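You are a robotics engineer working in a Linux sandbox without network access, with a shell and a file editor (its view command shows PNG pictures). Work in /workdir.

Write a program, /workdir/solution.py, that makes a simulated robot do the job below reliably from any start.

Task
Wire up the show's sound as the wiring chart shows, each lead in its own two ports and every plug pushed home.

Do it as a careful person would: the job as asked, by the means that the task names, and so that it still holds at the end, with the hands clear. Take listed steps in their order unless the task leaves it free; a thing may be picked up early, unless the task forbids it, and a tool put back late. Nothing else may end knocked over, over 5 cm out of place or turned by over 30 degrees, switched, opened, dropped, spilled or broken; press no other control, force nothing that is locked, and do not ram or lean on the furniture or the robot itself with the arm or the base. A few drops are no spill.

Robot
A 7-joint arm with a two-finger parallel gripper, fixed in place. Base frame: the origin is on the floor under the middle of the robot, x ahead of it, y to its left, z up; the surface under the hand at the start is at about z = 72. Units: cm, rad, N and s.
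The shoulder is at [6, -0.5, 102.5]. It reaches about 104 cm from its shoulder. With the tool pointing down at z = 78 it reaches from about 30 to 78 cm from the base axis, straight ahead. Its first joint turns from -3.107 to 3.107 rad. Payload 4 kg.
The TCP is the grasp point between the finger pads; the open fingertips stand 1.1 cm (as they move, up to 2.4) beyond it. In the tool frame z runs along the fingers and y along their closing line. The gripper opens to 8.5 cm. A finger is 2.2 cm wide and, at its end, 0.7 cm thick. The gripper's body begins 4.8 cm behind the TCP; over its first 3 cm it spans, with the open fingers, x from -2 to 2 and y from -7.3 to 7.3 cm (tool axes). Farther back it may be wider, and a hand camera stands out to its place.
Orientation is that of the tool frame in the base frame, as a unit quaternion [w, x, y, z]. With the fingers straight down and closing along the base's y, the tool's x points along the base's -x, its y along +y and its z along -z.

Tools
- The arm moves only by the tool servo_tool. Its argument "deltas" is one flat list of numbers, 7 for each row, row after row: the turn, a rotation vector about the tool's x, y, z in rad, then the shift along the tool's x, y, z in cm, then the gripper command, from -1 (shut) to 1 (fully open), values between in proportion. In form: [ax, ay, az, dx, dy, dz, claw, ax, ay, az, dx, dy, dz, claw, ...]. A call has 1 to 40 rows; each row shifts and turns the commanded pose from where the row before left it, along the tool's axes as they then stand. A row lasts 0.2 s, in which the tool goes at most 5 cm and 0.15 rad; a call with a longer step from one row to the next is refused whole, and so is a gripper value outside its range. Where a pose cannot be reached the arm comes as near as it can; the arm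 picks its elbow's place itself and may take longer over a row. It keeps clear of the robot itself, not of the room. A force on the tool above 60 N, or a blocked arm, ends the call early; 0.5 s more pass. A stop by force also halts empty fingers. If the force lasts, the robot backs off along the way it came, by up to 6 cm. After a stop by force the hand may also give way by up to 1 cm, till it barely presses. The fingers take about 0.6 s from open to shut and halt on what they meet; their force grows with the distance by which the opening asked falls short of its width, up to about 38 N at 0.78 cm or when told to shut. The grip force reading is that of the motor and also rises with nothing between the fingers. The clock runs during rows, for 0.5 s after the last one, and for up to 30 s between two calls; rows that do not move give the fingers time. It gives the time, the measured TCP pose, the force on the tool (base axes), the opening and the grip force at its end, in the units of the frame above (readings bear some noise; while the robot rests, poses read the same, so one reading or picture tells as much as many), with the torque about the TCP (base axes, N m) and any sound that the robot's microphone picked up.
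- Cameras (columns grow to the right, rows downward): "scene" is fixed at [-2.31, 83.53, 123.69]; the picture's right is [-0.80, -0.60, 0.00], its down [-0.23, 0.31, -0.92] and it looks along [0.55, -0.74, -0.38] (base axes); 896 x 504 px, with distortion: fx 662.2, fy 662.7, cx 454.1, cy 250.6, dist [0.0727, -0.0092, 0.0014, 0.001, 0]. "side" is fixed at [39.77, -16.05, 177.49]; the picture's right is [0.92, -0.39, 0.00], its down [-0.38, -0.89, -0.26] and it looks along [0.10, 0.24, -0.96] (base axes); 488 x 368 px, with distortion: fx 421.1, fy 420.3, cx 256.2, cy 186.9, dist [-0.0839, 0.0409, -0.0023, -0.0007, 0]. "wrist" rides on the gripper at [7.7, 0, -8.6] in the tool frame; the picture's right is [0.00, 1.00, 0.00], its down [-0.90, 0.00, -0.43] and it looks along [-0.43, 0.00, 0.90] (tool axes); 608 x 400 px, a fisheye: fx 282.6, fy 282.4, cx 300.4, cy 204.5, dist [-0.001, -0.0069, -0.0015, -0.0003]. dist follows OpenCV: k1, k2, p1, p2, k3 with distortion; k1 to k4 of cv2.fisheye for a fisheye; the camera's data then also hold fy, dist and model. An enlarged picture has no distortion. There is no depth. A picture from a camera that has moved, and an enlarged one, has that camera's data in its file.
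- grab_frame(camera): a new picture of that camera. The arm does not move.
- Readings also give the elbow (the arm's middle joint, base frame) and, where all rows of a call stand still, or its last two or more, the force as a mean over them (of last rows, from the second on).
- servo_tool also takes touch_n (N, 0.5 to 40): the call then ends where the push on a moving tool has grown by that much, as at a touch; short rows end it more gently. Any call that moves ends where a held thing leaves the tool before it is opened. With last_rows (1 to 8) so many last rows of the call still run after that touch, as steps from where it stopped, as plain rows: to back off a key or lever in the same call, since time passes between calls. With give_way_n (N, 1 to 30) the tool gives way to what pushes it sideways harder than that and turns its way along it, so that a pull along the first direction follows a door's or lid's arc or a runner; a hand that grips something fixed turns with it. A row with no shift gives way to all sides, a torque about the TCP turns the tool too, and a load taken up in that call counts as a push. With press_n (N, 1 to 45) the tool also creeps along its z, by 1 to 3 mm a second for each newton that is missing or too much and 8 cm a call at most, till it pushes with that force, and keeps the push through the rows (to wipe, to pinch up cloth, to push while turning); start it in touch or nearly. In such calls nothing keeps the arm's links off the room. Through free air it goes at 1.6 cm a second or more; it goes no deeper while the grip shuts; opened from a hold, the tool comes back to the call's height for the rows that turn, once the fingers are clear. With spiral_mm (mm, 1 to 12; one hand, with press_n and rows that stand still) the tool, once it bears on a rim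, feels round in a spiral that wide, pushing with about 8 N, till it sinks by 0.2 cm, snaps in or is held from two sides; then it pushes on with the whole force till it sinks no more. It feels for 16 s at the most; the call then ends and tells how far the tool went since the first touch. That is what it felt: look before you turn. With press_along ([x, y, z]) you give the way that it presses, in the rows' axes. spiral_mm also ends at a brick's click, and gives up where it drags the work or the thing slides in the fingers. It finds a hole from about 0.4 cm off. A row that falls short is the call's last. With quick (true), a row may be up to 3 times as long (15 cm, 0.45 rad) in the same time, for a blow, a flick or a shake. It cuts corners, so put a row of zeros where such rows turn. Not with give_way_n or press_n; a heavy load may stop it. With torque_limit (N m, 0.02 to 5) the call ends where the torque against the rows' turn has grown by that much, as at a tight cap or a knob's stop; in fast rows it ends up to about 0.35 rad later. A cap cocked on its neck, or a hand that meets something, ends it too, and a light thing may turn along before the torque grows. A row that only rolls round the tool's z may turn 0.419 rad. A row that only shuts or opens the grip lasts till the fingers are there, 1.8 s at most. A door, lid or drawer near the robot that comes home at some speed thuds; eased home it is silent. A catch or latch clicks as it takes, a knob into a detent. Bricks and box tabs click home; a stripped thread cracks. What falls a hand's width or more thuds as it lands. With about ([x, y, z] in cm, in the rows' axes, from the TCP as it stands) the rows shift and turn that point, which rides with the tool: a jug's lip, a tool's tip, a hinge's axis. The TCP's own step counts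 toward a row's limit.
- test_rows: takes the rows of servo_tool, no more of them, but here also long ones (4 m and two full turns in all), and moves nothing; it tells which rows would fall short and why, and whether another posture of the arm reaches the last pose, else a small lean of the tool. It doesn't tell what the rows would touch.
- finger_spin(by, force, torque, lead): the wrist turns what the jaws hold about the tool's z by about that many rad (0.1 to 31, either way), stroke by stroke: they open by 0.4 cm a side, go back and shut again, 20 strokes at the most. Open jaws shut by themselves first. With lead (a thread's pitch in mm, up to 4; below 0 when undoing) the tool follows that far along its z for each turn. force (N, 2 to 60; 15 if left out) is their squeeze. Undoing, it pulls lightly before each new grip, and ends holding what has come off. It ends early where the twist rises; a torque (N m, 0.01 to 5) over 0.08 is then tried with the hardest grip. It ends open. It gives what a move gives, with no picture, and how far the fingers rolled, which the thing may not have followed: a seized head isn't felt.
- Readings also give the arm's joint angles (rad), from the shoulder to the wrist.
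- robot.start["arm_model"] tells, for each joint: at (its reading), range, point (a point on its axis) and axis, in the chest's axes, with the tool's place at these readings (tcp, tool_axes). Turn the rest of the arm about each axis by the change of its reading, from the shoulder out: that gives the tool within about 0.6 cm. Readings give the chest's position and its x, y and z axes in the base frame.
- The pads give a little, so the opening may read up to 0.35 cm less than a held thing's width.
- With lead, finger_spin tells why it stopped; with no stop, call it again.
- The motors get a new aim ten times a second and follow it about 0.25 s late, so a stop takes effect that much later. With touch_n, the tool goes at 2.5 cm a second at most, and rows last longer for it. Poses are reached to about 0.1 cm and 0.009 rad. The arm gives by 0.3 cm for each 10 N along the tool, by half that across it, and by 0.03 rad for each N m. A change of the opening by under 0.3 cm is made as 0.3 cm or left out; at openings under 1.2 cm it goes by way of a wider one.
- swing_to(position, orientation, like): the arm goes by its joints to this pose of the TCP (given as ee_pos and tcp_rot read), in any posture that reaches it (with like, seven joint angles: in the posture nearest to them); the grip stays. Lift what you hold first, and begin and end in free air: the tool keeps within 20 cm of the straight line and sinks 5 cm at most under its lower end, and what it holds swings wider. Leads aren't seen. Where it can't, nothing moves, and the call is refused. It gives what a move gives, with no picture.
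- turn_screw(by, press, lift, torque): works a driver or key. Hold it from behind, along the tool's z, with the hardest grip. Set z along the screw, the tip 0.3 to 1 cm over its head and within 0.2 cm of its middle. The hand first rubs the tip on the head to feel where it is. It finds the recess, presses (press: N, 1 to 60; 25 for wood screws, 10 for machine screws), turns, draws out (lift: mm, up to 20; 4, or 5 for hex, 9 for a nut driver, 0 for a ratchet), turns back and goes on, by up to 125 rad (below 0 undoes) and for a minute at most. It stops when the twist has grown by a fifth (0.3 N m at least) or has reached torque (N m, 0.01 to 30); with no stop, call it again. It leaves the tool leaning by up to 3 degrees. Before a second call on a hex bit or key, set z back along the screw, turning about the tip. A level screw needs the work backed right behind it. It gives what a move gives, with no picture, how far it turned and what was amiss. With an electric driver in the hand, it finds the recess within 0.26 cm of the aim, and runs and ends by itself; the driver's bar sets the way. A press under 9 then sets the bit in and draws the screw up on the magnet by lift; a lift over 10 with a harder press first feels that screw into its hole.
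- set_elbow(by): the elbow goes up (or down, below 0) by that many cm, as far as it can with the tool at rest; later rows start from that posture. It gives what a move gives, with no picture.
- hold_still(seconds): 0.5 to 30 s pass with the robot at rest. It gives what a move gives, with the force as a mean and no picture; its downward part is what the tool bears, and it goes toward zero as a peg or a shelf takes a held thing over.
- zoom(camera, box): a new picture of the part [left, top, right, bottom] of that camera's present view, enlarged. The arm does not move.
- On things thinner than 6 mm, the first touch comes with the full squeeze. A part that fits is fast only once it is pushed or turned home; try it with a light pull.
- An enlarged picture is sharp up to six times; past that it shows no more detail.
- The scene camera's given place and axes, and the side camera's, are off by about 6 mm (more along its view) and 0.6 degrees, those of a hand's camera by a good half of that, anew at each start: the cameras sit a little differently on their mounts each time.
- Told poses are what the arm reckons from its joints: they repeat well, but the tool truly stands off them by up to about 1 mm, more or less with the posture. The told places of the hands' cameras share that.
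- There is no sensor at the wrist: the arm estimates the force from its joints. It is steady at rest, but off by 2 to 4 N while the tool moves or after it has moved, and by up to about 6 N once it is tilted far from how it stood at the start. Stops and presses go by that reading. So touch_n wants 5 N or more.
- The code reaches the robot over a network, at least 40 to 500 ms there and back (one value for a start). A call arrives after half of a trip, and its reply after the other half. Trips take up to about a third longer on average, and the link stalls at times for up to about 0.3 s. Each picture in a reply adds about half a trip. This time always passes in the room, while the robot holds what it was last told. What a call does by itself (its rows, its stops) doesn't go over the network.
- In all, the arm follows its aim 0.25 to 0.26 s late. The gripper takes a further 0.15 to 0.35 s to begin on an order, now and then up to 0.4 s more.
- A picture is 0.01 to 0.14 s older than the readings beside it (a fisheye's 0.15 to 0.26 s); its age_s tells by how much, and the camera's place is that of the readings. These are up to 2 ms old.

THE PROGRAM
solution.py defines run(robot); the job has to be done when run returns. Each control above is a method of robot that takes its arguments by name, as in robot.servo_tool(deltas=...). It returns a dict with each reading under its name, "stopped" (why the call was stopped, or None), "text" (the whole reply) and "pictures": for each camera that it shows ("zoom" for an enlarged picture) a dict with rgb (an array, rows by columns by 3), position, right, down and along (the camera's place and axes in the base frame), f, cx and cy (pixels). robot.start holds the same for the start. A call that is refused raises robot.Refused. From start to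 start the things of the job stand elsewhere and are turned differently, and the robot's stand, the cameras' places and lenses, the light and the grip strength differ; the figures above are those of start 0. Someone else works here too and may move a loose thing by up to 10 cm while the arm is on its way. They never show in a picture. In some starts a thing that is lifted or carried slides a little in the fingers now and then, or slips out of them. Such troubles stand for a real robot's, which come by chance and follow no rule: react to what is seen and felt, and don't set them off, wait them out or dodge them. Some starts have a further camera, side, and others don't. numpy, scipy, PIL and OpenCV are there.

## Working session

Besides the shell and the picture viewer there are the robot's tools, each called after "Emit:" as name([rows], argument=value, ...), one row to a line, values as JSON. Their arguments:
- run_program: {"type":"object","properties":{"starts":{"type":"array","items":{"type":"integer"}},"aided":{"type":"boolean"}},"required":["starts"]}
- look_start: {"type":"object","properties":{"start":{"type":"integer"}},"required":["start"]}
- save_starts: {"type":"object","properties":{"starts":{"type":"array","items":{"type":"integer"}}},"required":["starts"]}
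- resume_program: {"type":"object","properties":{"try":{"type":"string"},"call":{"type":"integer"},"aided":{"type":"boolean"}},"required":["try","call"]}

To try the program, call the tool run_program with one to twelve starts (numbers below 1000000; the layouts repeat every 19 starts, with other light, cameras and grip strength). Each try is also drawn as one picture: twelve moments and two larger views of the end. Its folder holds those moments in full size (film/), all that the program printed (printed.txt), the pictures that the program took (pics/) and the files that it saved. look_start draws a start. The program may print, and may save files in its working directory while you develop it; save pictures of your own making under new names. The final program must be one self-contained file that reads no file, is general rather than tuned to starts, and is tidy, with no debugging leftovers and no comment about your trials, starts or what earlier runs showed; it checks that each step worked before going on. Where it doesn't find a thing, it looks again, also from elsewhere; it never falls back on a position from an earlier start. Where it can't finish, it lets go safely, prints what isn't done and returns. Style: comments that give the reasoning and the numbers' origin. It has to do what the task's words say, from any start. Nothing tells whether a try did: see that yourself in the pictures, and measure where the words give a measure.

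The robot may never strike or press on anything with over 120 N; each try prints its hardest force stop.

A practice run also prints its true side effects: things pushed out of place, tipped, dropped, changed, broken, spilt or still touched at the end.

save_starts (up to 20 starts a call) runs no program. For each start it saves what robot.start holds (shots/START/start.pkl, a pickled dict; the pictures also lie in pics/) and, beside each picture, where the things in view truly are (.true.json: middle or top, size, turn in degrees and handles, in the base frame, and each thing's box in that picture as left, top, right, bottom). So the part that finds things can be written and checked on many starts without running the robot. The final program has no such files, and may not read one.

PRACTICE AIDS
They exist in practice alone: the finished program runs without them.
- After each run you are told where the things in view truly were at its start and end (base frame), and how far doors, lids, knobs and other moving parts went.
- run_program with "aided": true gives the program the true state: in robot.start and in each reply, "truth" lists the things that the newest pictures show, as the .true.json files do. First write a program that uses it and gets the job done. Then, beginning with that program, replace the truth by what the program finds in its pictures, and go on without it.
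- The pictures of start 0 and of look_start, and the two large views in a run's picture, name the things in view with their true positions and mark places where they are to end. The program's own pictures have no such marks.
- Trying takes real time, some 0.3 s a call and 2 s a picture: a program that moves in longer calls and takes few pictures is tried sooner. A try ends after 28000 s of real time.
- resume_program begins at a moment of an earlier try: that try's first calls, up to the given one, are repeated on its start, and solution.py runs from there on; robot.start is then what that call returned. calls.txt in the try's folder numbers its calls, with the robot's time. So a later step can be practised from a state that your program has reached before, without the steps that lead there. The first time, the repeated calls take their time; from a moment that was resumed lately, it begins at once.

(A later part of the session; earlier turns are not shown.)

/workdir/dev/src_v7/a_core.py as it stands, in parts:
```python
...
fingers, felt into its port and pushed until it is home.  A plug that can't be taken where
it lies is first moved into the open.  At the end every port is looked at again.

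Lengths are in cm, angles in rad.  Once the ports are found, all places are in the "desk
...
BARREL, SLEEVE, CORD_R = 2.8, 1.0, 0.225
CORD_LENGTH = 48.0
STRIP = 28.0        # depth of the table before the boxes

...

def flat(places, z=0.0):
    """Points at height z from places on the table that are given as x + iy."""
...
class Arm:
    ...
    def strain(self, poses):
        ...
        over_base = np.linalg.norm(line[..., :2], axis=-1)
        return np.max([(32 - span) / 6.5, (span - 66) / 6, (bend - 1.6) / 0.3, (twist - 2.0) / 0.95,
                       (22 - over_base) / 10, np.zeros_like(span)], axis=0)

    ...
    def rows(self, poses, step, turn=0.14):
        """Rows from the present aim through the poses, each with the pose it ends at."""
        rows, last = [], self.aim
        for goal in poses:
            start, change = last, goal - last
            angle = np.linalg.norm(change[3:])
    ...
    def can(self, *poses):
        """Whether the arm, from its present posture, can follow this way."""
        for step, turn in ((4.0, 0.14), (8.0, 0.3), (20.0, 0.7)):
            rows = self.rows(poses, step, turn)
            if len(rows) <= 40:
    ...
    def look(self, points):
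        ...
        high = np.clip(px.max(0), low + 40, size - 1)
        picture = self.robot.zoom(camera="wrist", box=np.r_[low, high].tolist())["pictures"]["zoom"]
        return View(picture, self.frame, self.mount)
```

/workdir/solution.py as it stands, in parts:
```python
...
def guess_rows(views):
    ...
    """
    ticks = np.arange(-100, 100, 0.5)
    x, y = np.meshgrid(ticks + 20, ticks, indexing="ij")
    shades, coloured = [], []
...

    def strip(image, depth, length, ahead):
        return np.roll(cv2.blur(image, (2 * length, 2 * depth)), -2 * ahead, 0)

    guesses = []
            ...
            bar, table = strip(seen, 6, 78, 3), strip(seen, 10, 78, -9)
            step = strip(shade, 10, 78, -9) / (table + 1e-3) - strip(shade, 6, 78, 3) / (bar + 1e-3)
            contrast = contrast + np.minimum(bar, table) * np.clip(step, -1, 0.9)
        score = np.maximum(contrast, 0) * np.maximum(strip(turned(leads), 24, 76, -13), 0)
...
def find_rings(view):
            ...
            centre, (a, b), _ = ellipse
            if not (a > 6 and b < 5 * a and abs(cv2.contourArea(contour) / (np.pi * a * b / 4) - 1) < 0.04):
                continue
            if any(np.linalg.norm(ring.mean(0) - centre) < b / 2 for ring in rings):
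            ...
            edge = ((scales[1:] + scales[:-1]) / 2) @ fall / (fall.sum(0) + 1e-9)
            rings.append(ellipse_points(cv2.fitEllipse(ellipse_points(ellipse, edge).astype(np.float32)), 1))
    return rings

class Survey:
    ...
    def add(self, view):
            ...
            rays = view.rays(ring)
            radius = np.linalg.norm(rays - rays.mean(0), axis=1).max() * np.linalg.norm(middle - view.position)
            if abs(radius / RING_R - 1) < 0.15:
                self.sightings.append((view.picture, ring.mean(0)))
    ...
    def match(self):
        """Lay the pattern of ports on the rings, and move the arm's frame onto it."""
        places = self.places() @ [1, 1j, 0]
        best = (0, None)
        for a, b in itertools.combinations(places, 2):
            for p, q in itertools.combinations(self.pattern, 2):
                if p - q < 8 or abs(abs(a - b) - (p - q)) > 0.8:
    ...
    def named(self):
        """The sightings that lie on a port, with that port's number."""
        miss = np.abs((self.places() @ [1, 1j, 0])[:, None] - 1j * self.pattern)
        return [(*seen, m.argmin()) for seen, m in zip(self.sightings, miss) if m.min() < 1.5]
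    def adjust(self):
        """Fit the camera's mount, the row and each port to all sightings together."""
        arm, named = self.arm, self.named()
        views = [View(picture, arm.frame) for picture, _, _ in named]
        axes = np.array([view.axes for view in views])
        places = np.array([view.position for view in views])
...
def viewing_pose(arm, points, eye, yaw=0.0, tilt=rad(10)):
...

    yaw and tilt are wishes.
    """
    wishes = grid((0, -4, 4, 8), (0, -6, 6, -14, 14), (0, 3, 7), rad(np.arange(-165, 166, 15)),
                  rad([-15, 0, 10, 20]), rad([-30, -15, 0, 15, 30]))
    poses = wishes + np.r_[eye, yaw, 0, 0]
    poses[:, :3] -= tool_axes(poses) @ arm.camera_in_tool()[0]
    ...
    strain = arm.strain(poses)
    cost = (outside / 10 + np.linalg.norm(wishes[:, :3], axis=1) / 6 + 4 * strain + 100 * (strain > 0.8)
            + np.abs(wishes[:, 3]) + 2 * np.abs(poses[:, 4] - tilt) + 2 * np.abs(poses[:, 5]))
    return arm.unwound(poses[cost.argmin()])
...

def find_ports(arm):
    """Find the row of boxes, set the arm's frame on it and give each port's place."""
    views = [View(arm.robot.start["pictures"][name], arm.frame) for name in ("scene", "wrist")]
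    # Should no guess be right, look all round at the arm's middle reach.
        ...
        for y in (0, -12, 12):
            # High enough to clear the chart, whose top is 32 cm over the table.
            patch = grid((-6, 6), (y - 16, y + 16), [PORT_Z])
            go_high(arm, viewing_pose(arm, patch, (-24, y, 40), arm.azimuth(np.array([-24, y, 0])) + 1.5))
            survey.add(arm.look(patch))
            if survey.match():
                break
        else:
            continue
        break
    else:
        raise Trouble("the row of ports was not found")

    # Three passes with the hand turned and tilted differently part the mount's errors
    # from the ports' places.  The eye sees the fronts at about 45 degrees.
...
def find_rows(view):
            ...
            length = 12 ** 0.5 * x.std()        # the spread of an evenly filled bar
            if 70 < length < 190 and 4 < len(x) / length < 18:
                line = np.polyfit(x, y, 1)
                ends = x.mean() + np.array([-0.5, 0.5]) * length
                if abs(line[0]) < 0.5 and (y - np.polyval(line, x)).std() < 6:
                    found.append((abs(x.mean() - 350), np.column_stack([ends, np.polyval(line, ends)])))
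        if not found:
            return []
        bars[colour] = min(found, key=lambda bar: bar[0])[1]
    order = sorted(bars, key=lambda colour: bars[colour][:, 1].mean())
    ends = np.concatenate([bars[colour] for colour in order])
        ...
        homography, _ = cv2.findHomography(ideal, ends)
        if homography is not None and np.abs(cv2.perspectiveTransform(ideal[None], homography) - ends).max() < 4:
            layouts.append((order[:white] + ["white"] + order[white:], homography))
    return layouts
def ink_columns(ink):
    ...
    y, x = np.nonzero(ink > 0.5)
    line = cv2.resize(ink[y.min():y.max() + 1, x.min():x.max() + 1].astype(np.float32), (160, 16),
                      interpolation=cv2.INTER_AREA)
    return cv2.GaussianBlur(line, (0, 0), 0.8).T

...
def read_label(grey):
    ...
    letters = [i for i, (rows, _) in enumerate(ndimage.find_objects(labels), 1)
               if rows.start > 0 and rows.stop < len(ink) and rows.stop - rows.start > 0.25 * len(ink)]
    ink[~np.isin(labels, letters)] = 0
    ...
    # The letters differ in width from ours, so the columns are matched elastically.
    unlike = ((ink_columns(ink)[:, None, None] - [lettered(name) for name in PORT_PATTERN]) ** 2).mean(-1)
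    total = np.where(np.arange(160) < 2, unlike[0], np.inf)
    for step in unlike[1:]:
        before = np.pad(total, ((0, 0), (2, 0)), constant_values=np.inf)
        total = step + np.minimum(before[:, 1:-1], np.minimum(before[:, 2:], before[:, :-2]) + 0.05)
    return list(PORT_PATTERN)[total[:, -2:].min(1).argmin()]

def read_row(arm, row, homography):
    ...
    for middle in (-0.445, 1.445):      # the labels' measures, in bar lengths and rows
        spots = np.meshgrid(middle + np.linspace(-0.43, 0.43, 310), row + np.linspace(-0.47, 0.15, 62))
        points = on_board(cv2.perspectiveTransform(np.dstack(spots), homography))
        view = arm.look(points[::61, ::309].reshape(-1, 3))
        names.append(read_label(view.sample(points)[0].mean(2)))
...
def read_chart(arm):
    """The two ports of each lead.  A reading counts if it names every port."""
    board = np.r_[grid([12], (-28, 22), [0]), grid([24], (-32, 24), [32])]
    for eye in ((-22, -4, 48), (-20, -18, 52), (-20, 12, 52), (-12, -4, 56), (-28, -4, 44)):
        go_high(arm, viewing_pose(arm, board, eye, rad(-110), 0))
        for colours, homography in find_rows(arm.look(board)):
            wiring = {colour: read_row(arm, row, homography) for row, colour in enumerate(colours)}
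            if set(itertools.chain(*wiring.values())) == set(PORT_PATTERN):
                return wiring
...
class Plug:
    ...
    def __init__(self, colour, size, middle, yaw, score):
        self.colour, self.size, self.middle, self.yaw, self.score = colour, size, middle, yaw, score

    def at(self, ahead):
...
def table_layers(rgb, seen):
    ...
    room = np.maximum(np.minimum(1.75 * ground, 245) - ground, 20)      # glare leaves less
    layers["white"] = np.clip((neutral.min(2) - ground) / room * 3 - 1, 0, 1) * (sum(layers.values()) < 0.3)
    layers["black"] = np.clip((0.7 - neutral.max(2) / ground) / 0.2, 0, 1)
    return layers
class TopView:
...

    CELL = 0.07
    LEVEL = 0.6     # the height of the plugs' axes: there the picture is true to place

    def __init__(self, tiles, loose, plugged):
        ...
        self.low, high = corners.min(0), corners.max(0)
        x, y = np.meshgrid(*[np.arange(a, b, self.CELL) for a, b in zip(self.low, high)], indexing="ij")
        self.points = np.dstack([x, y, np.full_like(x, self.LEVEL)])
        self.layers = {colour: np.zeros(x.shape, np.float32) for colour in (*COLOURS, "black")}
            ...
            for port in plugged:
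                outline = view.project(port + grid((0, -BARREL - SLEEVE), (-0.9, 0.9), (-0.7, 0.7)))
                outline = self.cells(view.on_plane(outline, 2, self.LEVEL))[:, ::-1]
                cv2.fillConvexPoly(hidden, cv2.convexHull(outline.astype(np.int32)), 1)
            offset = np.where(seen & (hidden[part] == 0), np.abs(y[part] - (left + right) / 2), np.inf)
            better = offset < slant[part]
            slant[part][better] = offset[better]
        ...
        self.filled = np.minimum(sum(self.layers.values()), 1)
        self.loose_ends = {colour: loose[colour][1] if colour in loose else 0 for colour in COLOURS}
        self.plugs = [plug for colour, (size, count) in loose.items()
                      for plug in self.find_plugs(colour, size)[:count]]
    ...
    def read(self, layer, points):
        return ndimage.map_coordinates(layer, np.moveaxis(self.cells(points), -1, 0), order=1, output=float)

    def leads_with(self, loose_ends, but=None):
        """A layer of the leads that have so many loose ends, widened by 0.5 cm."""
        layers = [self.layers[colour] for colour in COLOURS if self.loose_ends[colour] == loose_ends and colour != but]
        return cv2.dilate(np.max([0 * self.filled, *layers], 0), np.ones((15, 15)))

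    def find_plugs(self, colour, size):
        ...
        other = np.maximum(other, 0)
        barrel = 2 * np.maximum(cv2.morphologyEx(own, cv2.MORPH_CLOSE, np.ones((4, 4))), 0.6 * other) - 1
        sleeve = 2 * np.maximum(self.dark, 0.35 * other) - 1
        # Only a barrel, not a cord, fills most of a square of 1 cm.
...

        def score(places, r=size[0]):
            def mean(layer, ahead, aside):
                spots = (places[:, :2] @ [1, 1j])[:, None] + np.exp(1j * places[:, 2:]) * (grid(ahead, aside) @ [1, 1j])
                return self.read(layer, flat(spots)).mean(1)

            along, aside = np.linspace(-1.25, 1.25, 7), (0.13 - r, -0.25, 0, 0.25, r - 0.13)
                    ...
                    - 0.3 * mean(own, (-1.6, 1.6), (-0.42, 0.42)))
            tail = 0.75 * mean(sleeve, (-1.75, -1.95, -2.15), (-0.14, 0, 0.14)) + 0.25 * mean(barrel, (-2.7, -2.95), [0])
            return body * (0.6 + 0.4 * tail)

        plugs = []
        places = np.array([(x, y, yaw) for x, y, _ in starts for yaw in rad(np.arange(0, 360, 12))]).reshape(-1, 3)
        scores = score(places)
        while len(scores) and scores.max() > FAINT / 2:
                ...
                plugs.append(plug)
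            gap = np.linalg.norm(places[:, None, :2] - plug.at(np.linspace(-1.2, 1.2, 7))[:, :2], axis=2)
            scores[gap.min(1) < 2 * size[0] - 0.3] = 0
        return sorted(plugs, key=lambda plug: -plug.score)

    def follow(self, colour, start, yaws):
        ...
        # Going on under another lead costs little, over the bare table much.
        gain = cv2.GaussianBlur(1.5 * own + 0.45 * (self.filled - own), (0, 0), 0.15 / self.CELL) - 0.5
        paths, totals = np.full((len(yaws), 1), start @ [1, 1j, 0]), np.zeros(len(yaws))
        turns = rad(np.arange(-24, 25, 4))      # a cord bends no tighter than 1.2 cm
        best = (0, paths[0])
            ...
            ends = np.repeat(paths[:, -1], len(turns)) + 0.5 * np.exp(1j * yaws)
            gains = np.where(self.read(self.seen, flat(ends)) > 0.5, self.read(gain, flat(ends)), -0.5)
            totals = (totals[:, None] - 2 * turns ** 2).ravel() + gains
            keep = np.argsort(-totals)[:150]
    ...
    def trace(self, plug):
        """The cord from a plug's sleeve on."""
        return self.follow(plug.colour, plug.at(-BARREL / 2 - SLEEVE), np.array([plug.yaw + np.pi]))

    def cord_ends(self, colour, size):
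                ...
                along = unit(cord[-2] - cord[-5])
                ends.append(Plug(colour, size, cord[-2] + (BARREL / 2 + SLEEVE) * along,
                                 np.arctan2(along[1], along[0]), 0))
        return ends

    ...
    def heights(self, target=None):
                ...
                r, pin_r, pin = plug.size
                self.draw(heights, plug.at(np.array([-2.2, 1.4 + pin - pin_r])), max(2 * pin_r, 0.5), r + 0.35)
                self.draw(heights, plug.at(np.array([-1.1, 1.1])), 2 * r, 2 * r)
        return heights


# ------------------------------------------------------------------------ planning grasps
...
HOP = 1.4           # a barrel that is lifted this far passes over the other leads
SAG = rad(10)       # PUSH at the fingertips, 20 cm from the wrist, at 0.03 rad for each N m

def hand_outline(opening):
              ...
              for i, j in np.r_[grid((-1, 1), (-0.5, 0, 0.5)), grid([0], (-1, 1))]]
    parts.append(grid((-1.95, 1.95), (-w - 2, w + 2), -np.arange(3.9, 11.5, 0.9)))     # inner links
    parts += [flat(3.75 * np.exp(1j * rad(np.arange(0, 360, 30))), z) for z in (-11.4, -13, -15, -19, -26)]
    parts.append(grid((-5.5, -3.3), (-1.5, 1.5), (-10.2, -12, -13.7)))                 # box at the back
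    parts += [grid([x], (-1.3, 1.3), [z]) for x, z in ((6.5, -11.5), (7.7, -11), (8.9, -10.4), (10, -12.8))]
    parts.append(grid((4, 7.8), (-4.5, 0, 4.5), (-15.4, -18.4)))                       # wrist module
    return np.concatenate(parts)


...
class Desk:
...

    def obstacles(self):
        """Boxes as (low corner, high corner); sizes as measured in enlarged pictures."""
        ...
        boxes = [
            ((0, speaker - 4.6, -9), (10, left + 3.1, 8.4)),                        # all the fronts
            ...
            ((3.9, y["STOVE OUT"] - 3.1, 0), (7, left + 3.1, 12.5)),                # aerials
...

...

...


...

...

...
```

```bash
cd /workdir && cat > dev/replay.py <<'E'
"""replay.py RUN : feed a recorded try to solution.py and compare every call's arguments."""
import sys, pickle, numpy as np, importlib.util
run = sys.argv[1]
L = pickle.load(open(f'/workdir/runs/{run}/log.pkl', 'rb'))
spec = importlib.util.spec_from_file_location('s', sys.argv[2] if len(sys.argv) > 2 else '/workdir/solution.py'); S = importlib.util.module_from_spec(spec); spec.loader.exec_module(S)
class Refused(Exception): pass
class Differs(BaseException): pass
class R:
    Refused = Refused; start = L['start']; i = 0
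    def __getattr__(s, name):
        def g(**k):
            if s.i >= len(L['log']): raise Differs('past the end')
            n, a, r = L['log'][s.i]
            same = n == name and a.keys() == k.keys() and all(
                a[x] == k[x] if isinstance(a[x], str) else np.shape(a[x]) == np.shape(k[x]) and np.allclose(a[x], k[x], atol=1e-5) for x in a)
            if not same:
                if name == 'swing_to' or (name == 'test_rows' and n != name): raise Refused('replayed')
                import traceback; raise Differs(f'call {s.i + 1}: {name} vs {n}\n' + ''.join(traceback.format_stack()[-6:-1]))
            s.i += 1
            return r
        return g
r = R()
try: S.run(r); print(run, 'same', r.i, 'of', len(L['log']))
except Differs as e: print(run, 'DIFFERS', e)
E
nproc; cp solution.py /tmp/sol_old.py; time (for k in 58 44; do OMP_NUM_THREADS=1 OPENBLAS_NUM_THREADS=1 python3 dev/replay.py 031_start$k /tmp/sol_old.py & done; wait)
```

```text
2
All six leads are plugged in as the chart shows.
031_start58 same 523 of 523
All six leads are plugged in as the chart shows.
031_start44 same 852 of 852
real	1m10.514s
user	1m49.988s
sys	0m5.061s
```

```bash
cd /workdir && cat > dev/tidy.py <<'E'
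import re
def edit(name, pairs):
    p = f'/workdir/dev/src/{name}.py'; s = open(f'/workdir/dev/src_v7/{name}.py').read()
    for a, b in pairs:
        assert s.count(a) == 1, (name, s.count(a), a)
        s = s.replace(a, b)
    open(p, 'w').write(s)

edit('a_core', [
('''it lies is first moved into the open.  At the end every port is looked at again.
''', '''it lies is first moved into the open, or hauled up if it hangs over the table's edge.  At
the end every port is looked at again.
'''),
('''def flat(places, z=0.0):''', '''def plan(points):
    """The places of points on the table as x + iy, in which form they are easy to turn."""
    return points[..., 0] + 1j * points[..., 1]


def flat(places, z=0.0):'''),
('''        return np.max([(32 - span) / 6.5, (span - 66) / 6, (bend - 1.6) / 0.3, (twist - 2.0) / 0.95,
                       (22 - over_base) / 10, np.zeros_like(span)], axis=0)''',
'''        return np.max([(32 - span) / 6.5, (span - 66) / 6, (bend - 1.6) / 0.3, (twist - 2.0) / 0.95,
                       (22 - over_base) / 10, np.zeros_like(span)], axis=0)'''),
('''        """Rows from the present aim through the poses, each with the pose it ends at."""''',
'''        """Rows from the present aim through the poses, each with the pose it ends at.

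        The turns stay just under the task's limits: 0.15 rad, or 0.419 for a plain roll.
        """'''),
('''        """Whether the arm, from its present posture, can follow this way."""
''', '''        """Whether the arm, from its present posture, can follow this way."""
        # A long way is tested in coarser steps, as a call takes 40 rows at the most.
'''),
('''        picture = self.robot.zoom(camera="wrist", box=np.r_[low, high].tolist())["pictures"]["zoom"]
        return View(picture, self.frame, self.mount)''',
'''        reply = self.robot.zoom(camera="wrist", box=np.r_[low, high].tolist())
        return View(reply["pictures"]["zoom"], self.frame, self.mount)'''),
])

edit('b_survey', [
('''    ticks = np.arange(-100, 100, 0.5)
''', '''    ticks = np.arange(-100, 100, 0.5)       # a map of all within reach, 400 cells a side
'''),
('''    def strip(image, depth, length, ahead):
''', '''    def strip(image, depth, length, ahead):
        """For each cell, the mean over a strip that lies so many cm ahead of it."""
'''),
('''            step = strip(shade, 10, 78, -9) / (table + 1e-3) - strip(shade, 6, 78, 3) / (bar + 1e-3)
''', '''            step = (strip(shade, 10, 78, -9) / (table + 1e-3)
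                    - strip(shade, 6, 78, 3) / (bar + 1e-3))
'''),
('''            if not (a > 6 and b < 5 * a and abs(cv2.contourArea(contour) / (np.pi * a * b / 4) - 1) < 0.04):
''', '''            area = np.pi * a * b / 4
            if not (a > 6 and b < 5 * a and abs(cv2.contourArea(contour) / area - 1) < 0.04):
'''),
('''            rings.append(ellipse_points(cv2.fitEllipse(ellipse_points(ellipse, edge).astype(np.float32)), 1))
''', '''            outline = cv2.fitEllipse(ellipse_points(ellipse, edge).astype(np.float32))
            rings.append(ellipse_points(outline, 1))
'''),
('''            radius = np.linalg.norm(rays - rays.mean(0), axis=1).max() * np.linalg.norm(middle - view.position)
            if abs(radius / RING_R - 1) < 0.15:''',
'''            angle = np.linalg.norm(rays - rays.mean(0), axis=1).max()
            if abs(angle * np.linalg.norm(middle - view.position) / RING_R - 1) < 0.15:'''),
('''        """Lay the pattern of ports on the rings, and move the arm's frame onto it."""
        places = self.places() @ [1, 1j, 0]''',
'''        """Lay the pattern of ports on the rings, and move the arm's frame onto it.

        A ring counts for a port within 1.5 cm, a third of the ports' least spacing.
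        """
        places = plan(self.places())'''),
('''np.abs((self.places() @ [1, 1j, 0])[:, None] - 1j * self.pattern)''', '''np.abs(plan(self.places())[:, None] - 1j * self.pattern)'''),
('''        """Fit the camera's mount, the row and each port to all sightings together."""''',
'''        """Fit the camera's mount, the row and each port to all sightings together.

        The unknowns are the mount (6), the row's x, slope and height, and each port's y.
        """'''),
('''    yaw and tilt are wishes.
    """
    wishes = grid((0, -4, 4, 8), (0, -6, 6, -14, 14), (0, 3, 7), rad(np.arange(-165, 166, 15)),
                  rad([-15, 0, 10, 20]), rad([-30, -15, 0, 15, 30]))
    poses = wishes + np.r_[eye, yaw, 0, 0]''', '''    yaw and tilt are wishes; an easy reach and a full view weigh more.
    """
    offsets = grid((0, -4, 4, 8), (0, -6, 6, -14, 14), (0, 3, 7), rad(np.arange(-165, 166, 15)),
                   rad([-15, 0, 10, 20]), rad([-30, -15, 0, 15, 30]))
    poses = offsets + np.r_[eye, yaw, 0, 0]'''),
('''    cost = (outside / 10 + np.linalg.norm(wishes[:, :3], axis=1) / 6 + 4 * strain + 100 * (strain > 0.8)
            + np.abs(wishes[:, 3]) + 2 * np.abs(poses[:, 4] - tilt) + 2 * np.abs(poses[:, 5]))''',
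'''    cost = (outside / 10 + 4 * strain + 100 * (strain > 0.8)
            + np.linalg.norm(offsets[:, :3], axis=1) / 6 + np.abs(offsets[:, 3])
            + 2 * np.abs(poses[:, 4] - tilt) + 2 * np.abs(poses[:, 5]))'''),
('''def find_ports(arm):
    """Find the row of boxes, set the arm's frame on it and give each port's place."""
    views''', '''def find_row(arm):
    """Look for the row of ports and set the arm's frame on it; gives the survey so far."""
    views'''),
('''            # High enough to clear the chart, whose top is 32 cm over the table.
            patch = grid((-6, 6), (y - 16, y + 16), [PORT_Z])
            go_high(arm, viewing_pose(arm, patch, (-24, y, 40), arm.azimuth(np.array([-24, y, 0])) + 1.5))
            survey.add(arm.look(patch))
            if survey.match():
                break
        else:
            continue
        break
    else:
        raise Trouble("the row of ports was not found")

''', '''            # High enough to clear the chart, whose top is 32 cm over the table.
            patch, eye = grid((-6, 6), (y - 16, y + 16), [PORT_Z]), np.array([-24, y, 40])
            go_high(arm, viewing_pose(arm, patch, eye, arm.azimuth(eye) + 1.5))
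            survey.add(arm.look(patch))
            if survey.match():
                return survey
    raise Trouble("the row of ports was not found")


def find_ports(arm):
    """Each port's place, in the desk frame, on which the arm's frame is set."""
    survey = find_row(arm)
'''),
])

edit('c_chart', [
('''            if 70 < length < 190 and 4 < len(x) / length < 18:
''', '''            if 70 < length < 190 and 4 < len(x) / length < 18:      # about 12 by 1 cm
'''),
('''                    found.append((abs(x.mean() - 350), np.column_stack([ends, np.polyval(line, ends)])))
''', '''                    bar = np.column_stack([ends, np.polyval(line, ends)])
                    found.append((abs(x.mean() - 350), bar))
'''),
('''        bars[colour] = min(found, key=lambda bar: bar[0])[1]
''', '''        bars[colour] = min(found, key=lambda bar: bar[0])[1]        # the one nearest the middle
'''),
('''        if homography is not None and np.abs(cv2.perspectiveTransform(ideal[None], homography) - ends).max() < 4:
''', '''        if homography is None:
            continue
        if np.abs(cv2.perspectiveTransform(ideal[None], homography) - ends).max() < 4:
'''),
('''    line = cv2.resize(ink[y.min():y.max() + 1, x.min():x.max() + 1].astype(np.float32), (160, 16),
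                      interpolation=cv2.INTER_AREA)
''', '''    line = ink[y.min():y.max() + 1, x.min():x.max() + 1].astype(np.float32)
    line = cv2.resize(line, (160, 16), interpolation=cv2.INTER_AREA)
'''),
('''               if rows.start > 0 and rows.stop < len(ink) and rows.stop - rows.start > 0.25 * len(ink)]''',
'''               if 0 < rows.start < rows.stop - 0.25 * len(ink) and rows.stop < len(ink)]'''),
('''    unlike = ((ink_columns(ink)[:, None, None] - [lettered(name) for name in PORT_PATTERN]) ** 2).mean(-1)
''', '''    models = [lettered(name) for name in PORT_PATTERN]
    unlike = ((ink_columns(ink)[:, None, None] - models) ** 2).mean(-1)
'''),
('''        total = step + np.minimum(before[:, 1:-1], np.minimum(before[:, 2:], before[:, :-2]) + 0.05)
''', '''        stretched = np.minimum(before[:, 2:], before[:, :-2]) + 0.05
        total = step + np.minimum(before[:, 1:-1], stretched)
'''),
('''        spots = np.meshgrid(middle + np.linspace(-0.43, 0.43, 310), row + np.linspace(-0.47, 0.15, 62))
''', '''        spots = np.meshgrid(middle + np.linspace(-0.43, 0.43, 310),
                            row + np.linspace(-0.47, 0.15, 62))
'''),
('''    """The two ports of each lead.  A reading counts if it names every port."""
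''', '''    """The two ports of each lead.

    A reading counts if it names every port.  If it doesn't, as when glare or a knob hides
    a label, the chart is read from another place.
    """
'''),
('''            wiring = {colour: read_row(arm, row, homography) for row, colour in enumerate(colours)}
''', '''            wiring = {colour: read_row(arm, i, homography) for i, colour in enumerate(colours)}
'''),
])

edit('d_leads', [
('''        self.colour, self.size, self.middle, self.yaw, self.score = colour, size, middle, yaw, score
''', '''        self.colour, self.size, self.score = colour, size, score
        self.middle, self.yaw = middle, yaw
'''),
('''    layers["white"] = np.clip((neutral.min(2) - ground) / room * 3 - 1, 0, 1) * (sum(layers.values()) < 0.3)
''', '''    colourless = sum(layers.values()) < 0.3
    layers["white"] = np.clip((neutral.min(2) - ground) / room * 3 - 1, 0, 1) * colourless
'''),
('''    CELL = 0.07
''', '''    CELL = 0.07     # about a pixel of the enlarged pictures; a cord is 6 cells wide
'''),
('''        x, y = np.meshgrid(*[np.arange(a, b, self.CELL) for a, b in zip(self.low, high)], indexing="ij")
''', '''        ticks = [np.arange(a, b, self.CELL) for a, b in zip(self.low, high)]
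        x, y = np.meshgrid(*ticks, indexing="ij")
'''),
('''                outline = view.project(port + grid((0, -BARREL - SLEEVE), (-0.9, 0.9), (-0.7, 0.7)))
                outline = self.cells(view.on_plane(outline, 2, self.LEVEL))[:, ::-1]
''', '''                box = view.project(port + grid((0, -BARREL - SLEEVE), (-0.9, 0.9), (-0.7, 0.7)))
                outline = self.cells(view.on_plane(box, 2, self.LEVEL))[:, ::-1]
'''),
('''            offset = np.where(seen & (hidden[part] == 0), np.abs(y[part] - (left + right) / 2), np.inf)
''', '''            # Where tiles overlap, the one that looks most nearly straight down wins.
            shown = seen & (hidden[part] == 0)
            offset = np.where(shown, np.abs(y[part] - (left + right) / 2), np.inf)
'''),
('''        self.loose_ends = {colour: loose[colour][1] if colour in loose else 0 for colour in COLOURS}
''', '''        self.loose_ends = {colour: count for colour, (_, count) in loose.items()}
'''),
('''        return ndimage.map_coordinates(layer, np.moveaxis(self.cells(points), -1, 0), order=1, output=float)
''', '''        cells = np.moveaxis(self.cells(points), -1, 0)
        return ndimage.map_coordinates(layer, cells, order=1, output=float)
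'''),
('''        layers = [self.layers[colour] for colour in COLOURS if self.loose_ends[colour] == loose_ends and colour != but]
''', '''        layers = [self.layers[colour] for colour in COLOURS
                  if self.loose_ends.get(colour, 0) == loose_ends and colour != but]
'''),
('''        barrel = 2 * np.maximum(cv2.morphologyEx(own, cv2.MORPH_CLOSE, np.ones((4, 4))), 0.6 * other) - 1
''', '''        without_glints = cv2.morphologyEx(own, cv2.MORPH_CLOSE, np.ones((4, 4)))
        barrel = 2 * np.maximum(without_glints, 0.6 * other) - 1
'''),
('''        def score(places, r=size[0]):
            def mean(layer, ahead, aside):
                spots = (places[:, :2] @ [1, 1j])[:, None] + np.exp(1j * places[:, 2:]) * (grid(ahead, aside) @ [1, 1j])
''', '''        def score(places, r=size[0]):
            """For each (x, y, yaw): a full barrel, none of its colour round it, and a tail."""
            def mean(layer, ahead, aside):
                spots = plan(places)[:, None] + np.exp(1j * places[:, 2:]) * plan(grid(ahead, aside))
'''),
('''            tail = 0.75 * mean(sleeve, (-1.75, -1.95, -2.15), (-0.14, 0, 0.14)) + 0.25 * mean(barrel, (-2.7, -2.95), [0])
''', '''            tail = (0.75 * mean(sleeve, (-1.75, -1.95, -2.15), (-0.14, 0, 0.14))
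                    + 0.25 * mean(barrel, (-2.7, -2.95), [0]))
'''),
('''        plugs = []
        places = np.array([(x, y, yaw) for x, y, _ in starts for yaw in rad(np.arange(0, 360, 12))]).reshape(-1, 3)
''', '''        plugs, yaws = [], rad(np.arange(0, 360, 12))
        places = np.array([(x, y, yaw) for x, y, _ in starts for yaw in yaws]).reshape(-1, 3)
'''),
('''            gap = np.linalg.norm(places[:, None, :2] - plug.at(np.linspace(-1.2, 1.2, 7))[:, :2], axis=2)
            scores[gap.min(1) < 2 * size[0] - 0.3] = 0
''', '''            gap = np.abs(plan(places)[:, None] - plan(plug.at(np.linspace(-1.2, 1.2, 7))))
            scores[gap.min(1) < 2 * size[0] - 0.3] = 0      # two barrels can't overlap
'''),
('''        gain = cv2.GaussianBlur(1.5 * own + 0.45 * (self.filled - own), (0, 0), 0.15 / self.CELL) - 0.5
        paths, totals = np.full((len(yaws), 1), start @ [1, 1j, 0]), np.zeros(len(yaws))
''', '''        gain = 1.5 * own + 0.45 * (self.filled - own)
        gain = cv2.GaussianBlur(gain, (0, 0), 0.15 / self.CELL) - 0.5
        paths, totals = np.full((len(yaws), 1), plan(start)), np.zeros(len(yaws))
'''),
('''            gains = np.where(self.read(self.seen, flat(ends)) > 0.5, self.read(gain, flat(ends)), -0.5)
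''', '''            in_view = self.read(self.seen, flat(ends)) > 0.5
            gains = np.where(in_view, self.read(gain, flat(ends)), -0.5)
'''),
('''        return self.follow(plug.colour, plug.at(-BARREL / 2 - SLEEVE), np.array([plug.yaw + np.pi]))
''', '''        return self.follow(plug.colour, plug.at(-TO_CORD), np.array([plug.yaw + np.pi]))
'''),
('''                ends.append(Plug(colour, size, cord[-2] + (BARREL / 2 + SLEEVE) * along,
                                 np.arctan2(along[1], along[0]), 0))
''', '''                ends.append(Plug(colour, size, cord[-2] + TO_CORD * along, np.angle(plan(along)), 0))
'''),
('''                self.draw(heights, plug.at(np.array([-2.2, 1.4 + pin - pin_r])), max(2 * pin_r, 0.5), r + 0.35)
''', '''                sleeve_to_tip = plug.at(np.array([-2.2, 1.4 + pin - pin_r]))
                self.draw(heights, sleeve_to_tip, max(2 * pin_r, 0.5), r + 0.35)
'''),
('''        return heights

''', '''        return heights
'''),
])
s = open('/workdir/dev/src/a_core.py').read()
s = s.replace('''CORD_LENGTH = 48.0
''', '''TO_CORD = BARREL / 2 + SLEEVE       # from the barrel's middle
CORD_LENGTH = 48.0
''')
open('/workdir/dev/src/a_core.py', 'w').write(s)

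edit('e_plan', [
('''SAG = rad(10) ''', '''TILT = rad(17)      # of the hand on a plug; see Planner.for_plugging
SAG = rad(10) '''),
('''    parts.append(grid((-1.95, 1.95), (-w - 2, w + 2), -np.arange(3.9, 11.5, 0.9)))     # inner links
    parts += [flat(3.75 * np.exp(1j * rad(np.arange(0, 360, 30))), z) for z in (-11.4, -13, -15, -19, -26)]
    parts.append(grid((-5.5, -3.3), (-1.5, 1.5), (-10.2, -12, -13.7)))                 # box at the back
    parts += [grid([x], (-1.3, 1.3), [z]) for x, z in ((6.5, -11.5), (7.7, -11), (8.9, -10.4), (10, -12.8))]
    parts.append(grid((4, 7.8), (-4.5, 0, 4.5), (-15.4, -18.4)))                       # wrist module
''', '''    links = grid((-1.95, 1.95), (-w - 2, w + 2), -np.arange(3.9, 11.5, 0.9))
    circle = 3.75 * np.exp(1j * rad(np.arange(0, 360, 30)))
    body = [flat(circle, z) for z in (-11.4, -13, -15, -19, -26)]
    back_box = grid((-5.5, -3.3), (-1.5, 1.5), (-10.2, -12, -13.7))
    camera = [grid([x], (-1.3, 1.3), [z])
              for x, z in ((6.5, -11.5), (7.7, -11), (8.9, -10.4), (10, -12.8))]
    wrist_box = grid((4, 7.8), (-4.5, 0, 4.5), (-15.4, -18.4))
'''),
('''    return np.concatenate(parts)
''', '''    return np.concatenate([*parts, links, *body, back_box, *camera, wrist_box])
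'''),
('''            ((0, speaker - 4.6, -9), (10, left + 3.1, 8.4)),                        # all the fronts
            ((1.5, y["RECORDER B"] - 3.5, 0), (10, y["MIXER IN 1"] + 2.5, 10)),     # knobs and keys
            ((3.9, y["STOVE OUT"] - 3.1, 0), (7, left + 3.1, 12.5)),                # aerials
            ((0, speaker - 4.6, 0), (9, speaker + 4.6, 14.4)),
            ((11, speaker, 0), (50, left, 34)),                                     # the chart
            ((-30, left + 16, -9), (30, 200, 200)),                                 # a stand by the table
            ((-40, -200, 0), (50, speaker - 19, 15)),                               # ornaments
''', '''            ((0, speaker - 4.6, -9), (10, left + 3.1, 8.4)),                      # all the fronts
            ((1.5, y["RECORDER B"] - 3.5, 0), (10, y["MIXER IN 1"] + 2.5, 10)),   # knobs and keys
            ((3.9, y["STOVE OUT"] - 3.1, 0), (7, left + 3.1, 12.5)),              # aerials
            ((0, speaker - 4.6, 0), (9, speaker + 4.6, 14.4)),                    # the speaker
            ((11, speaker, 0), (50, left, 34)),                                   # the chart
            ((-30, left + 16, -9), (30, 200, 200)),                               # a tall stand
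            ((-40, -200, 0), (50, speaker - 19, 15)),                             # ornaments
'''),
('''        boxes += [(self.ports[name] - (BARREL + SLEEVE + 2.5, 0.7, 0.7), self.ports[name] + (0, 0.7, 0.7))
                  for name in self.plugged]
''', '''        for port in self.plugged_ports():
            boxes.append((port - (BARREL + SLEEVE + 2.5, 0.7, 0.7), port + (0, 0.7, 0.7)))
'''),
('''    def obstacles(self):''', '''    def plugged_ports(self):
        return [self.ports[name] for name in self.plugged]

    def obstacles(self):'''),
('''        """The least distance from the hand to an obstacle; below 0 they overlap."""''',
 '''        """The least distance, up to 5 cm, from the hand to an obstacle; below 0 they overlap."""'''),
('''        return shifted(self.pose, height * (np.array([0, 0, 1]) - np.tan(roll) * heading(yaw + np.pi / 2)))
''', '''        return shifted(self.pose, height * ((0, 0, 1) - np.tan(roll) * heading(yaw + np.pi / 2)))
'''),
('''        return Hold((self.plug.at(BARREL / 2) - self.pose[:3]) @ tool_axes(self.pose), self.pose[4])
''', '''        front = self.plug.at(BARREL / 2) - self.pose[:3]
        return Hold(front @ tool_axes(self.pose), self.pose[4])
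'''),
('''    lowest = PAD * np.abs(np.sin(tilts)) * np.cos(rolls) + (opening / 2 + FINGER) * np.abs(np.sin(rolls))
''', '''    lowest = (PAD * np.abs(np.sin(tilts)) * np.cos(rolls)
              + (opening / 2 + FINGER) * np.abs(np.sin(rolls)))
'''),
('''            chain[:, i] = chain[:, i - 1] + lengths[i - 1] * np.exp(1j * np.angle(chain[:, i] - chain[:, i - 1]))
''', '''            trailing = np.exp(1j * np.angle(chain[:, i] - chain[:, i - 1]))
            chain[:, i] = chain[:, i - 1] + lengths[i - 1] * trailing
'''),
('''        points = placed(poses, np.concatenate([grid(along, np.r_[-sweep, sweep], [0]),
                                               grid(along[2:-2], np.r_[-knuckle, knuckle], [-0.5])]))
        return 150 * np.maximum(top.read(heights, points) - np.maximum(points[..., 2], 0.05), 0).mean(1)
''', '''        points = placed(poses, np.r_[grid(along, np.r_[-sweep, sweep], [0]),
                                     grid(along[2:-2], np.r_[-knuckle, knuckle], [-0.5])])
        depths = top.read(heights, points) - np.maximum(points[..., 2], 0.05)
        return 150 * np.maximum(depths, 0).mean(1)
'''),
('''            if grasp.kind == kind:
                cost = cost + np.maximum(1.5 - np.linalg.norm(poses[:, :2] - grasp.pose[:2], axis=1) / 2, 0)
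''', '''            if grasp.kind == kind:      # rather try another place, 3 cm or more away
                cost = cost + np.maximum(1.5 - np.abs(plan(poses) - plan(grasp.pose)) / 2, 0)
'''),
('''            clear = self.desk.clearance(poses[part], opening)
            grasps += [Grasp(kind, plug, poses[i], opening, cost[i] + max(0, margin + 0.5 - c), behind[i])
                       for i, c in zip(part, clear) if c > margin]
''', '''            for i, clear in zip(part, self.desk.clearance(poses[part], opening)):
                if clear > margin:
                    total = cost[i] + max(0, margin + 0.5 - clear)
                    grasps.append(Grasp(kind, plug, poses[i], opening, total, behind[i]))
'''),
('''        poses = np.array([[hold.pose(port - (back, 0, 0), roll) for back in (0, 4.5)] for roll in rolls])
        strain = self.arm.strain(poses.reshape(-1, 6)).reshape(-1, 2).max(1)
''', '''        # The stroke begins with the longer pin 1.5 cm before the port.
        poses = [hold.pose(port - (back, 0, 0), roll) for roll in rolls for back in (0, 4.5)]
        strain = self.arm.strain(np.array(poses)).reshape(-1, 2).max(1)
'''),
('''        The camera is on the pin's side, where it sees the pin.  The fingers point some 17
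        degrees ahead, which lifts the camera over the boxes and keeps the links off their
        fronts, and take the barrel's rear two thirds.''',
'''        The camera is on the pin's side, where it sees the pin.  The fingers point ahead by
        about TILT, which lifts the camera over the boxes and keeps the links off their
        fronts, and take the barrel's rear two thirds.'''),
('''        behind, turn, tilt, roll = grid((0.5, 0.75, 0.3), rad([0, -7, 7]), rad([13, 17, 20]),
''', '''        behind, turn, tilt, roll = grid((0.5, 0.75, 0.3), rad([0, -7, 7]), TILT + rad([-4, 0, 3]),
'''),
('''            cost = (self.crushing(top, heights, poses, opening, 2 * r) + 3 * np.abs(turn) + 2 * np.abs(roll)
                    + 3 * np.abs(tilt - rad(17)) + np.abs(behind - 0.5) + 2 * (0.5 - gap)
                    + 2 * np.maximum(1.7 - touch, 0) + 20 * (touch < 1.2))
''', '''            cost = (self.crushing(top, heights, poses, opening, 2 * r) + 3 * np.abs(turn)
                    + 2 * np.abs(roll) + 3 * np.abs(tilt - TILT) + np.abs(behind - 0.5)
                    + 2 * (0.5 - gap) + 2 * np.maximum(1.7 - touch, 0) + 20 * (touch < 1.2))
'''),
('''        return next((grasp for grasp in grasps[:60] if self.port_roll(grasp.hold(), port) is not None), None)
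''', '''        fit = (grasp for grasp in grasps[:60] if self.port_roll(grasp.hold(), port) is not None)
        return next(fit, None)
'''),
('''        side, roll, tilt, turn, behind = grid((0, np.pi), rad(np.arange(-24, 25, 4)), rad([0, 7, -7]),
                                              rad([0, -10, 10]), (0, 0.7, -0.7)).T
''', '''        side, roll, tilt, turn, behind = grid((0, np.pi), rad(np.arange(-24, 25, 4)),
                                              rad([0, 7, -7]), rad([0, -10, 10]), (0, 0.7, -0.7)).T
'''),
('''        cost = (0.4 + self.crushing(top, top.heights(plug), poses, opening, opening - 0.4) + 8 * roll ** 2
                + 3 * np.abs(tilt) + 3 * np.abs(turn) + 0.5 * np.abs(behind))
''', '''        cost = (0.4 + self.crushing(top, top.heights(plug), poses, opening, opening - 0.4)
                + 8 * roll ** 2 + 3 * np.abs(tilt) + 3 * np.abs(turn) + 0.5 * np.abs(behind))
'''),
('''        i, turn, aside, tilt = grid(stretch, rad(np.arange(0, 360, 22.5)), (0, -1, 1), rad([0, 5, -5])).T
''', '''        i, turn, aside, tilt = grid(stretch, rad(np.arange(0, 360, 22.5)), (0, -1, 1),
                                    rad([0, 5, -5])).T
'''),
('''np.angle((cord[i - 2] - cord[i + 2]) @ [1, 1j, 0])''', '''np.angle(plan(cord[i - 2] - cord[i + 2]))'''),
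('''        under = top.read(others, placed(poses, grid(np.linspace(-1.2, 1.2, 7), np.linspace(-1.1, 1.1, 7), [0])))
''', '''        footprint = grid(np.linspace(-1.2, 1.2, 7), np.linspace(-1.1, 1.1, 7), [0])
        under = top.read(others, placed(poses, footprint)).mean(1)
'''),
('''        behind = BARREL / 2 + SLEEVE + 0.5 * i
        cost = (0.4 + 20 * under.mean(1) + 4 * (1 - own) + 0.08 * behind + 0.4 * np.abs(aside) + 5 * np.abs(tilt)
                + np.maximum(2 - STRIP - poses[:, 0], 0))
''', '''        behind = TO_CORD + 0.5 * i
        cost = (0.4 + 20 * under + 4 * (1 - own) + 0.08 * behind + 0.4 * np.abs(aside)
                + 5 * np.abs(tilt) + np.maximum(2 - STRIP - poses[:, 0], 0))
'''),
('''        """The best way to pinch a cord just outside the table's edge, over which it hangs."""
''', '''        """The best way to pinch a cord just outside the table's edge, over which it hangs.

        Being stiff, it leaves the edge in an arc.  The pads, 2.2 cm wide, meet that arc a
        little more than their half width out and a little below the table top.
        """
'''),
('''        out, depth, yaw, tilt, roll = grid((1.45, 1.9), (1.5, 0.8), (0, np.pi), rad(np.arange(-30, 31, 10)),
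                                           rad(np.arange(-30, 31, 10))).T
''', '''        leans = rad(np.arange(-30, 31, 10))
        out, depth, yaw, tilt, roll = grid((1.45, 1.9), (1.5, 0.8), (0, np.pi), leans, leans).T
'''),
('''        hand = placed(poses, hand_outline(3.5))
''', '''        opening = 3.5       # wide, since the cord may go over the edge at a slant
        hand = placed(poses, hand_outline(opening))
'''),
('''self.cheapest("edge", plug, poses, 3.5, cost, np.zeros(len(out)))''', '''self.cheapest("edge", plug, poses, opening, cost, np.zeros(len(out)))'''),
('''        way = [grasp.above(6)]
        for back, aside, up in ((1, 0.15, 1), (0.15, 0.35, 1), (0.25, 1, 0.9), (0.55, 1, 0.15)):
''', '''        way = [grasp.above(6)]
        # As seen from the port: half way up, overhead, half way down and near the table.
        for back, aside, up in ((1, 0.15, 1), (0.15, 0.35, 1), (0.25, 1, 0.9), (0.55, 1, 0.15)):
'''),
('''        grasps = [self.cord_press(top, plug, cord, stretch) for stretch in ((3, 9), (9, 25), (25, 50))]
''', '''        grasps = [self.cord_press(top, plug, cord, part) for part in ((3, 9), (9, 25), (25, 50))]
'''),
('''        starts = np.r_[plug.at(np.array([0, 2.5])), cord[number]] @ [1, 1j, 0]
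''', '''        starts = plan(np.r_[plug.at(np.array([0, 2.5])), cord[number]])
'''),
('''plug.middle @ [1, 1j, 0] + moves
        held = int(2 * max(grasp.behind - BARREL / 2 - SLEEVE, 0))
''', '''plan(plug.middle) + moves
        held = int(2 * max(grasp.behind - TO_CORD, 0))      # the point of the cord that is held
'''),
('''            chain = np.r_[cord[np.linspace(held, 0, held // 8 + 2).astype(int)], plug.at([BARREL / 2])] @ [1, 1j, 0]
''', '''            joints = np.linspace(held, 0, held // 8 + 2).astype(int)
            chain = plan(np.r_[cord[joints], plug.at([BARREL / 2])])
'''),
('''            cost += 0.5 * np.maximum((moves * np.exp(-1j * np.angle(chain[1] - chain[0]))).real, 0)
''', '''            pushed = (moves * np.exp(-1j * np.angle(chain[1] - chain[0]))).real
            cost += 0.5 * np.maximum(pushed, 0)
'''),
('''            for start, end in ((plug.middle, middles), (grasp.pose[:3], poses[:, :2] @ [1, 1j])):
                way = flat(np.linspace(start @ [1, 1j, 0], end, 16)[3:])
''', '''            for start, end in ((plug.middle, middles), (grasp.pose, plan(poses))):
                way = flat(np.linspace(plan(start), end, 16)[3:])
'''),
('''        later = np.column_stack([flat(middles), np.angle(pointing), np.outer(np.ones(len(moves)), (rad(17), 0))])
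''', '''        later = np.column_stack([flat(middles), np.angle(pointing),
                                 np.tile((TILT, 0), (len(moves), 1))])
'''),
('''        cost += 1.5 * np.maximum(middles.real + 7.5, 0) + np.maximum(from_edge - STRIP - middles.real, 0)
        cost += 5 * np.maximum(3 - STRIP - poses[:, 0], 0)
        cost += 50 * (np.abs(self.arm.unwound(poses)[:, 3] - poses[:, 3]) > 1)
        if anchor is not None:
            cost += np.maximum(np.linalg.norm(poses[:, :3] - anchor, axis=1) + grasp.behind - CORD_LENGTH, 0)
''', '''        cost += 1.5 * np.maximum(middles.real + 7.5, 0)
        cost += np.maximum(from_edge - STRIP - middles.real, 0)
        cost += 5 * np.maximum(3 - STRIP - poses[:, 0], 0)
        # Neither the last joint nor the cord may run out.
        cost += 50 * (np.abs(self.arm.unwound(poses)[:, 3] - poses[:, 3]) > 1)
        if anchor is not None:
            length = np.linalg.norm(poses[:, :3] - anchor, axis=1) + grasp.behind
            cost += np.maximum(length - CORD_LENGTH, 0)
        # Clearance is slow to work out, so only the best goals are checked, then their ways.
'''),
])

edit('f_measure', [
('''def outline_fit(view''', '''# Below these values of outline_fit, what was found may be shadows or cords, and no plug.
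HELD_FIT, PLUGGED_FIT = 0.5, 0.56


def outline_fit(view'''),
('''        return np.column_stack([np.full(len(degrees), ahead), radius * heading(rad(degrees))[:, :2]])
''', '''        arc = radius * heading(rad(degrees))[:, :2]
        return np.column_stack([np.full(len(degrees), ahead), arc])
'''),
('''        parts = [rim(out, r, np.linspace(35, 145, 10)), rim(-BARREL - out, 0.88 * r, np.linspace(50, 130, 10)),
                 grid(np.linspace(-0.55 if with_pin else -2.3, -0.1, 5), (-r - out, r + out), [0])]
''', '''        sides = np.linspace(-0.55 if with_pin else -2.3, -0.1, 5)
        parts = [rim(out, r, np.linspace(35, 145, 10)),
                 rim(-BARREL - out, 0.88 * r, np.linspace(50, 130, 10)),
                 grid(sides, (-r - out, r + out), [0])]
'''),
('''        fit = outline_fit(view, size, placed(pose, hold.front + tried[:, :3] @ ways), along @ axes.T, width, True)
''', '''        fronts = placed(pose, hold.front + tried[:, :3] @ ways)
        fit = outline_fit(view, size, fronts, along @ axes.T, width, True)
'''),
('''        """The best of each row of trials, and its fit."""''', '''        """The best of each row of trials (three ways, pitch, yaw), and its fit."""'''),
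('''        fit -= 0.02 * np.minimum(np.abs(tried[:, 3]) / 0.1, 1) + 0.02 * (tried[:, :2] ** 2).sum(1)
''', '''        fit -= 0.02 * (np.minimum(np.abs(tried[:, 3]) / 0.1, 1) + (tried[:, :2] ** 2).sum(1))
'''),
('''    best, _ = best_of(pitches[:, None] + grid(np.linspace(-1.2, 1.2, 49), np.linspace(-0.9, 0.9, 10), (-0.04, 0.04),
                                              [0], [0]), 0.04)
''', '''    slides = grid(np.linspace(-1.2, 1.2, 49), np.linspace(-0.9, 0.9, 10), (-0.04, 0.04), [0], [0])
    best, _ = best_of(pitches[:, None] + slides, 0.04)
'''),
('''if fit > 0.5 else None''', '''if fit > HELD_FIT else None'''),
('''    trials = grid(np.arange(-0.15, size[2], 0.03), np.linspace(-0.16, 0.16, 9), np.linspace(-0.12, 0.12, 7))
    fronts = port + trials * [-1, 1, 0]
    fit = outline_fit(view, size, fronts, heading(trials[:, 2]), 0.04, False)
''', '''    gap, aside, yaw = grid(np.arange(-0.15, size[2], 0.03), np.linspace(-0.16, 0.16, 9),
                           np.linspace(-0.12, 0.12, 7)).T
    fit = outline_fit(view, size, port + flat(1j * aside - gap), heading(yaw), 0.04, False)
'''),
('''    return trials[fit.argmax(), 0] if fit.max() > 0.56 else None''', '''    return gap[fit.argmax()] if fit.max() > PLUGGED_FIT else None'''),
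])

edit('g_work', [
('''STEPS = 60 ''', '''SNAG = 15       # N; more than a lead's drag, and far less than tears a cord
STEPS = 60 '''),
('''        self.sizes = {colour: MINI if desk.ports[ends[0]][1] > 0 else JACK for colour, ends in wiring.items()}
''', '''        self.sizes = {colour: MINI if desk.ports[ends[0]][1] > 0 else JACK
                      for colour, ends in wiring.items()}
'''),
('''        return next((self.desk.ports[name] for name in self.wiring[colour] if name in self.desk.plugged), None)
''', '''        names = [name for name in self.wiring[colour] if name in self.desk.plugged]
        return self.desk.ports[names[0]] if names else None
'''),
('''        poses = np.concatenate([np.linspace(a, b, 2 + int(np.linalg.norm((b - a) * (1, 1, 1, 12, 12, 12)) / 1.5))
                                for a, b in zip(way, way[1:])])
        clear = self.desk.clearance(poses, self.arm.opening)
''', '''        poses = []
        for a, b in zip(way, way[1:]):
            # A pose every 1.5 cm; a turn counts at the camera, 12 cm from the fingertips.
            length = np.linalg.norm((b - a) * (1, 1, 1, 12, 12, 12))
            poses.append(np.linspace(a, b, 2 + int(length / 1.5)))
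        clear = self.desk.clearance(np.concatenate(poses), self.arm.opening)
'''),
('''        arm = self.arm

        def raised(pose):
            return np.r_[min(pose[0], -4), pose[1], max(pose[2], 18), pose[3:]]

        ways = [[goal], [raised(goal), goal], [raised(arm.aim), goal], [raised(arm.aim), raised(goal), goal]]
        for way in ways:
''', '''        arm = self.arm
        up, over = raised(arm.aim, 4, 18), raised(goal, 4, 18)
        for way in ([goal], [over, goal], [up, goal], [up, over, goal]):
'''),
('''            way = ways[1]
''', '''            way = [over, goal]
'''),
('''class Job:''', '''def raised(pose, back, height):
    """The pose, moved so that it is at least that far before the boxes and that high."""
    return np.r_[min(pose[0], -back), pose[1], max(pose[2], height), pose[3:]]


class Job:'''),
('''            arm.move(np.r_[min(arm.aim[0], -8), arm.aim[1], max(arm.aim[2], 26), arm.aim[3:]], step=2, touch_n=TOUCH)
''', '''            arm.move(raised(arm.aim, 8, 26), step=2, touch_n=TOUCH)
'''),
('''        arm.move(np.r_[min(arm.aim[0], -6), arm.aim[1], max(arm.aim[2], 26), arm.aim[3:]])
''', '''        arm.move(raised(arm.aim, 6, 26))
'''),
('''    def tile(self, low, high, height, yaw=0.0, x=None):
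        """A view of a part of the table from above it, with that part's corners."""
''', '''    def tile(self, low, high, height, yaw=0.0, x=None):
        """A view of a part of the table from above it, or from that x, with the part's corners."""
'''),
('''        pose = viewing_pose(self.arm, corners, (x or min(middle[0], -6), middle[1], height), yaw)
''', '''        pose = viewing_pose(self.arm, corners, (x or min(middle[0], -6), middle[1], height), yaw)
'''),
('''        loose = {colour: (size, len(self.open_ports(colour))) for colour, size in self.sizes.items()
                 if self.open_ports(colour)}
''', '''        loose = {colour: (size, len(self.open_ports(colour)))
                 for colour, size in self.sizes.items() if self.open_ports(colour)}
'''),
('''[self.desk.ports[name] for name in self.desk.plugged])''', '''self.desk.plugged_ports())'''),
('''        stations, half, x = (((27, -2, -31), 17, None), ((33, 11, -12, -36), 14, -23))[len(self.troubles) % 2]
''', '''        if len(self.troubles) % 2 == 0:
            stations, half, x = (27, -2, -31), 17, None
        else:
            stations, half, x = (33, 11, -12, -36), 14, -23
'''),
('''        top = self.top_view([self.tile(plug.middle[:2] - 6, plug.middle[:2] + 6, 27, grasp.pose[3])])
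''', '''        tile = self.tile(plug.middle[:2] - 6, plug.middle[:2] + 6, 27, grasp.pose[3])
        top = self.top_view([tile])
'''),
('''        # The pads give, so the reading may be up to 0.35 short.''', '''        # The pads give, so the reading may be up to 0.35 short (the task's figure).'''),
('''            raise Trouble(f"the fingers are {self.arm.reply['opening']:.2f} cm apart, not {2 * radius:.2f}")
''', '''            opening = self.arm.reply["opening"]
            raise Trouble(f"the fingers are {opening:.2f} cm apart, not {2 * radius:.2f}")
'''),
('''        arm.aim = arm.measured()
        away = ''', '''        arm.aim = arm.measured()
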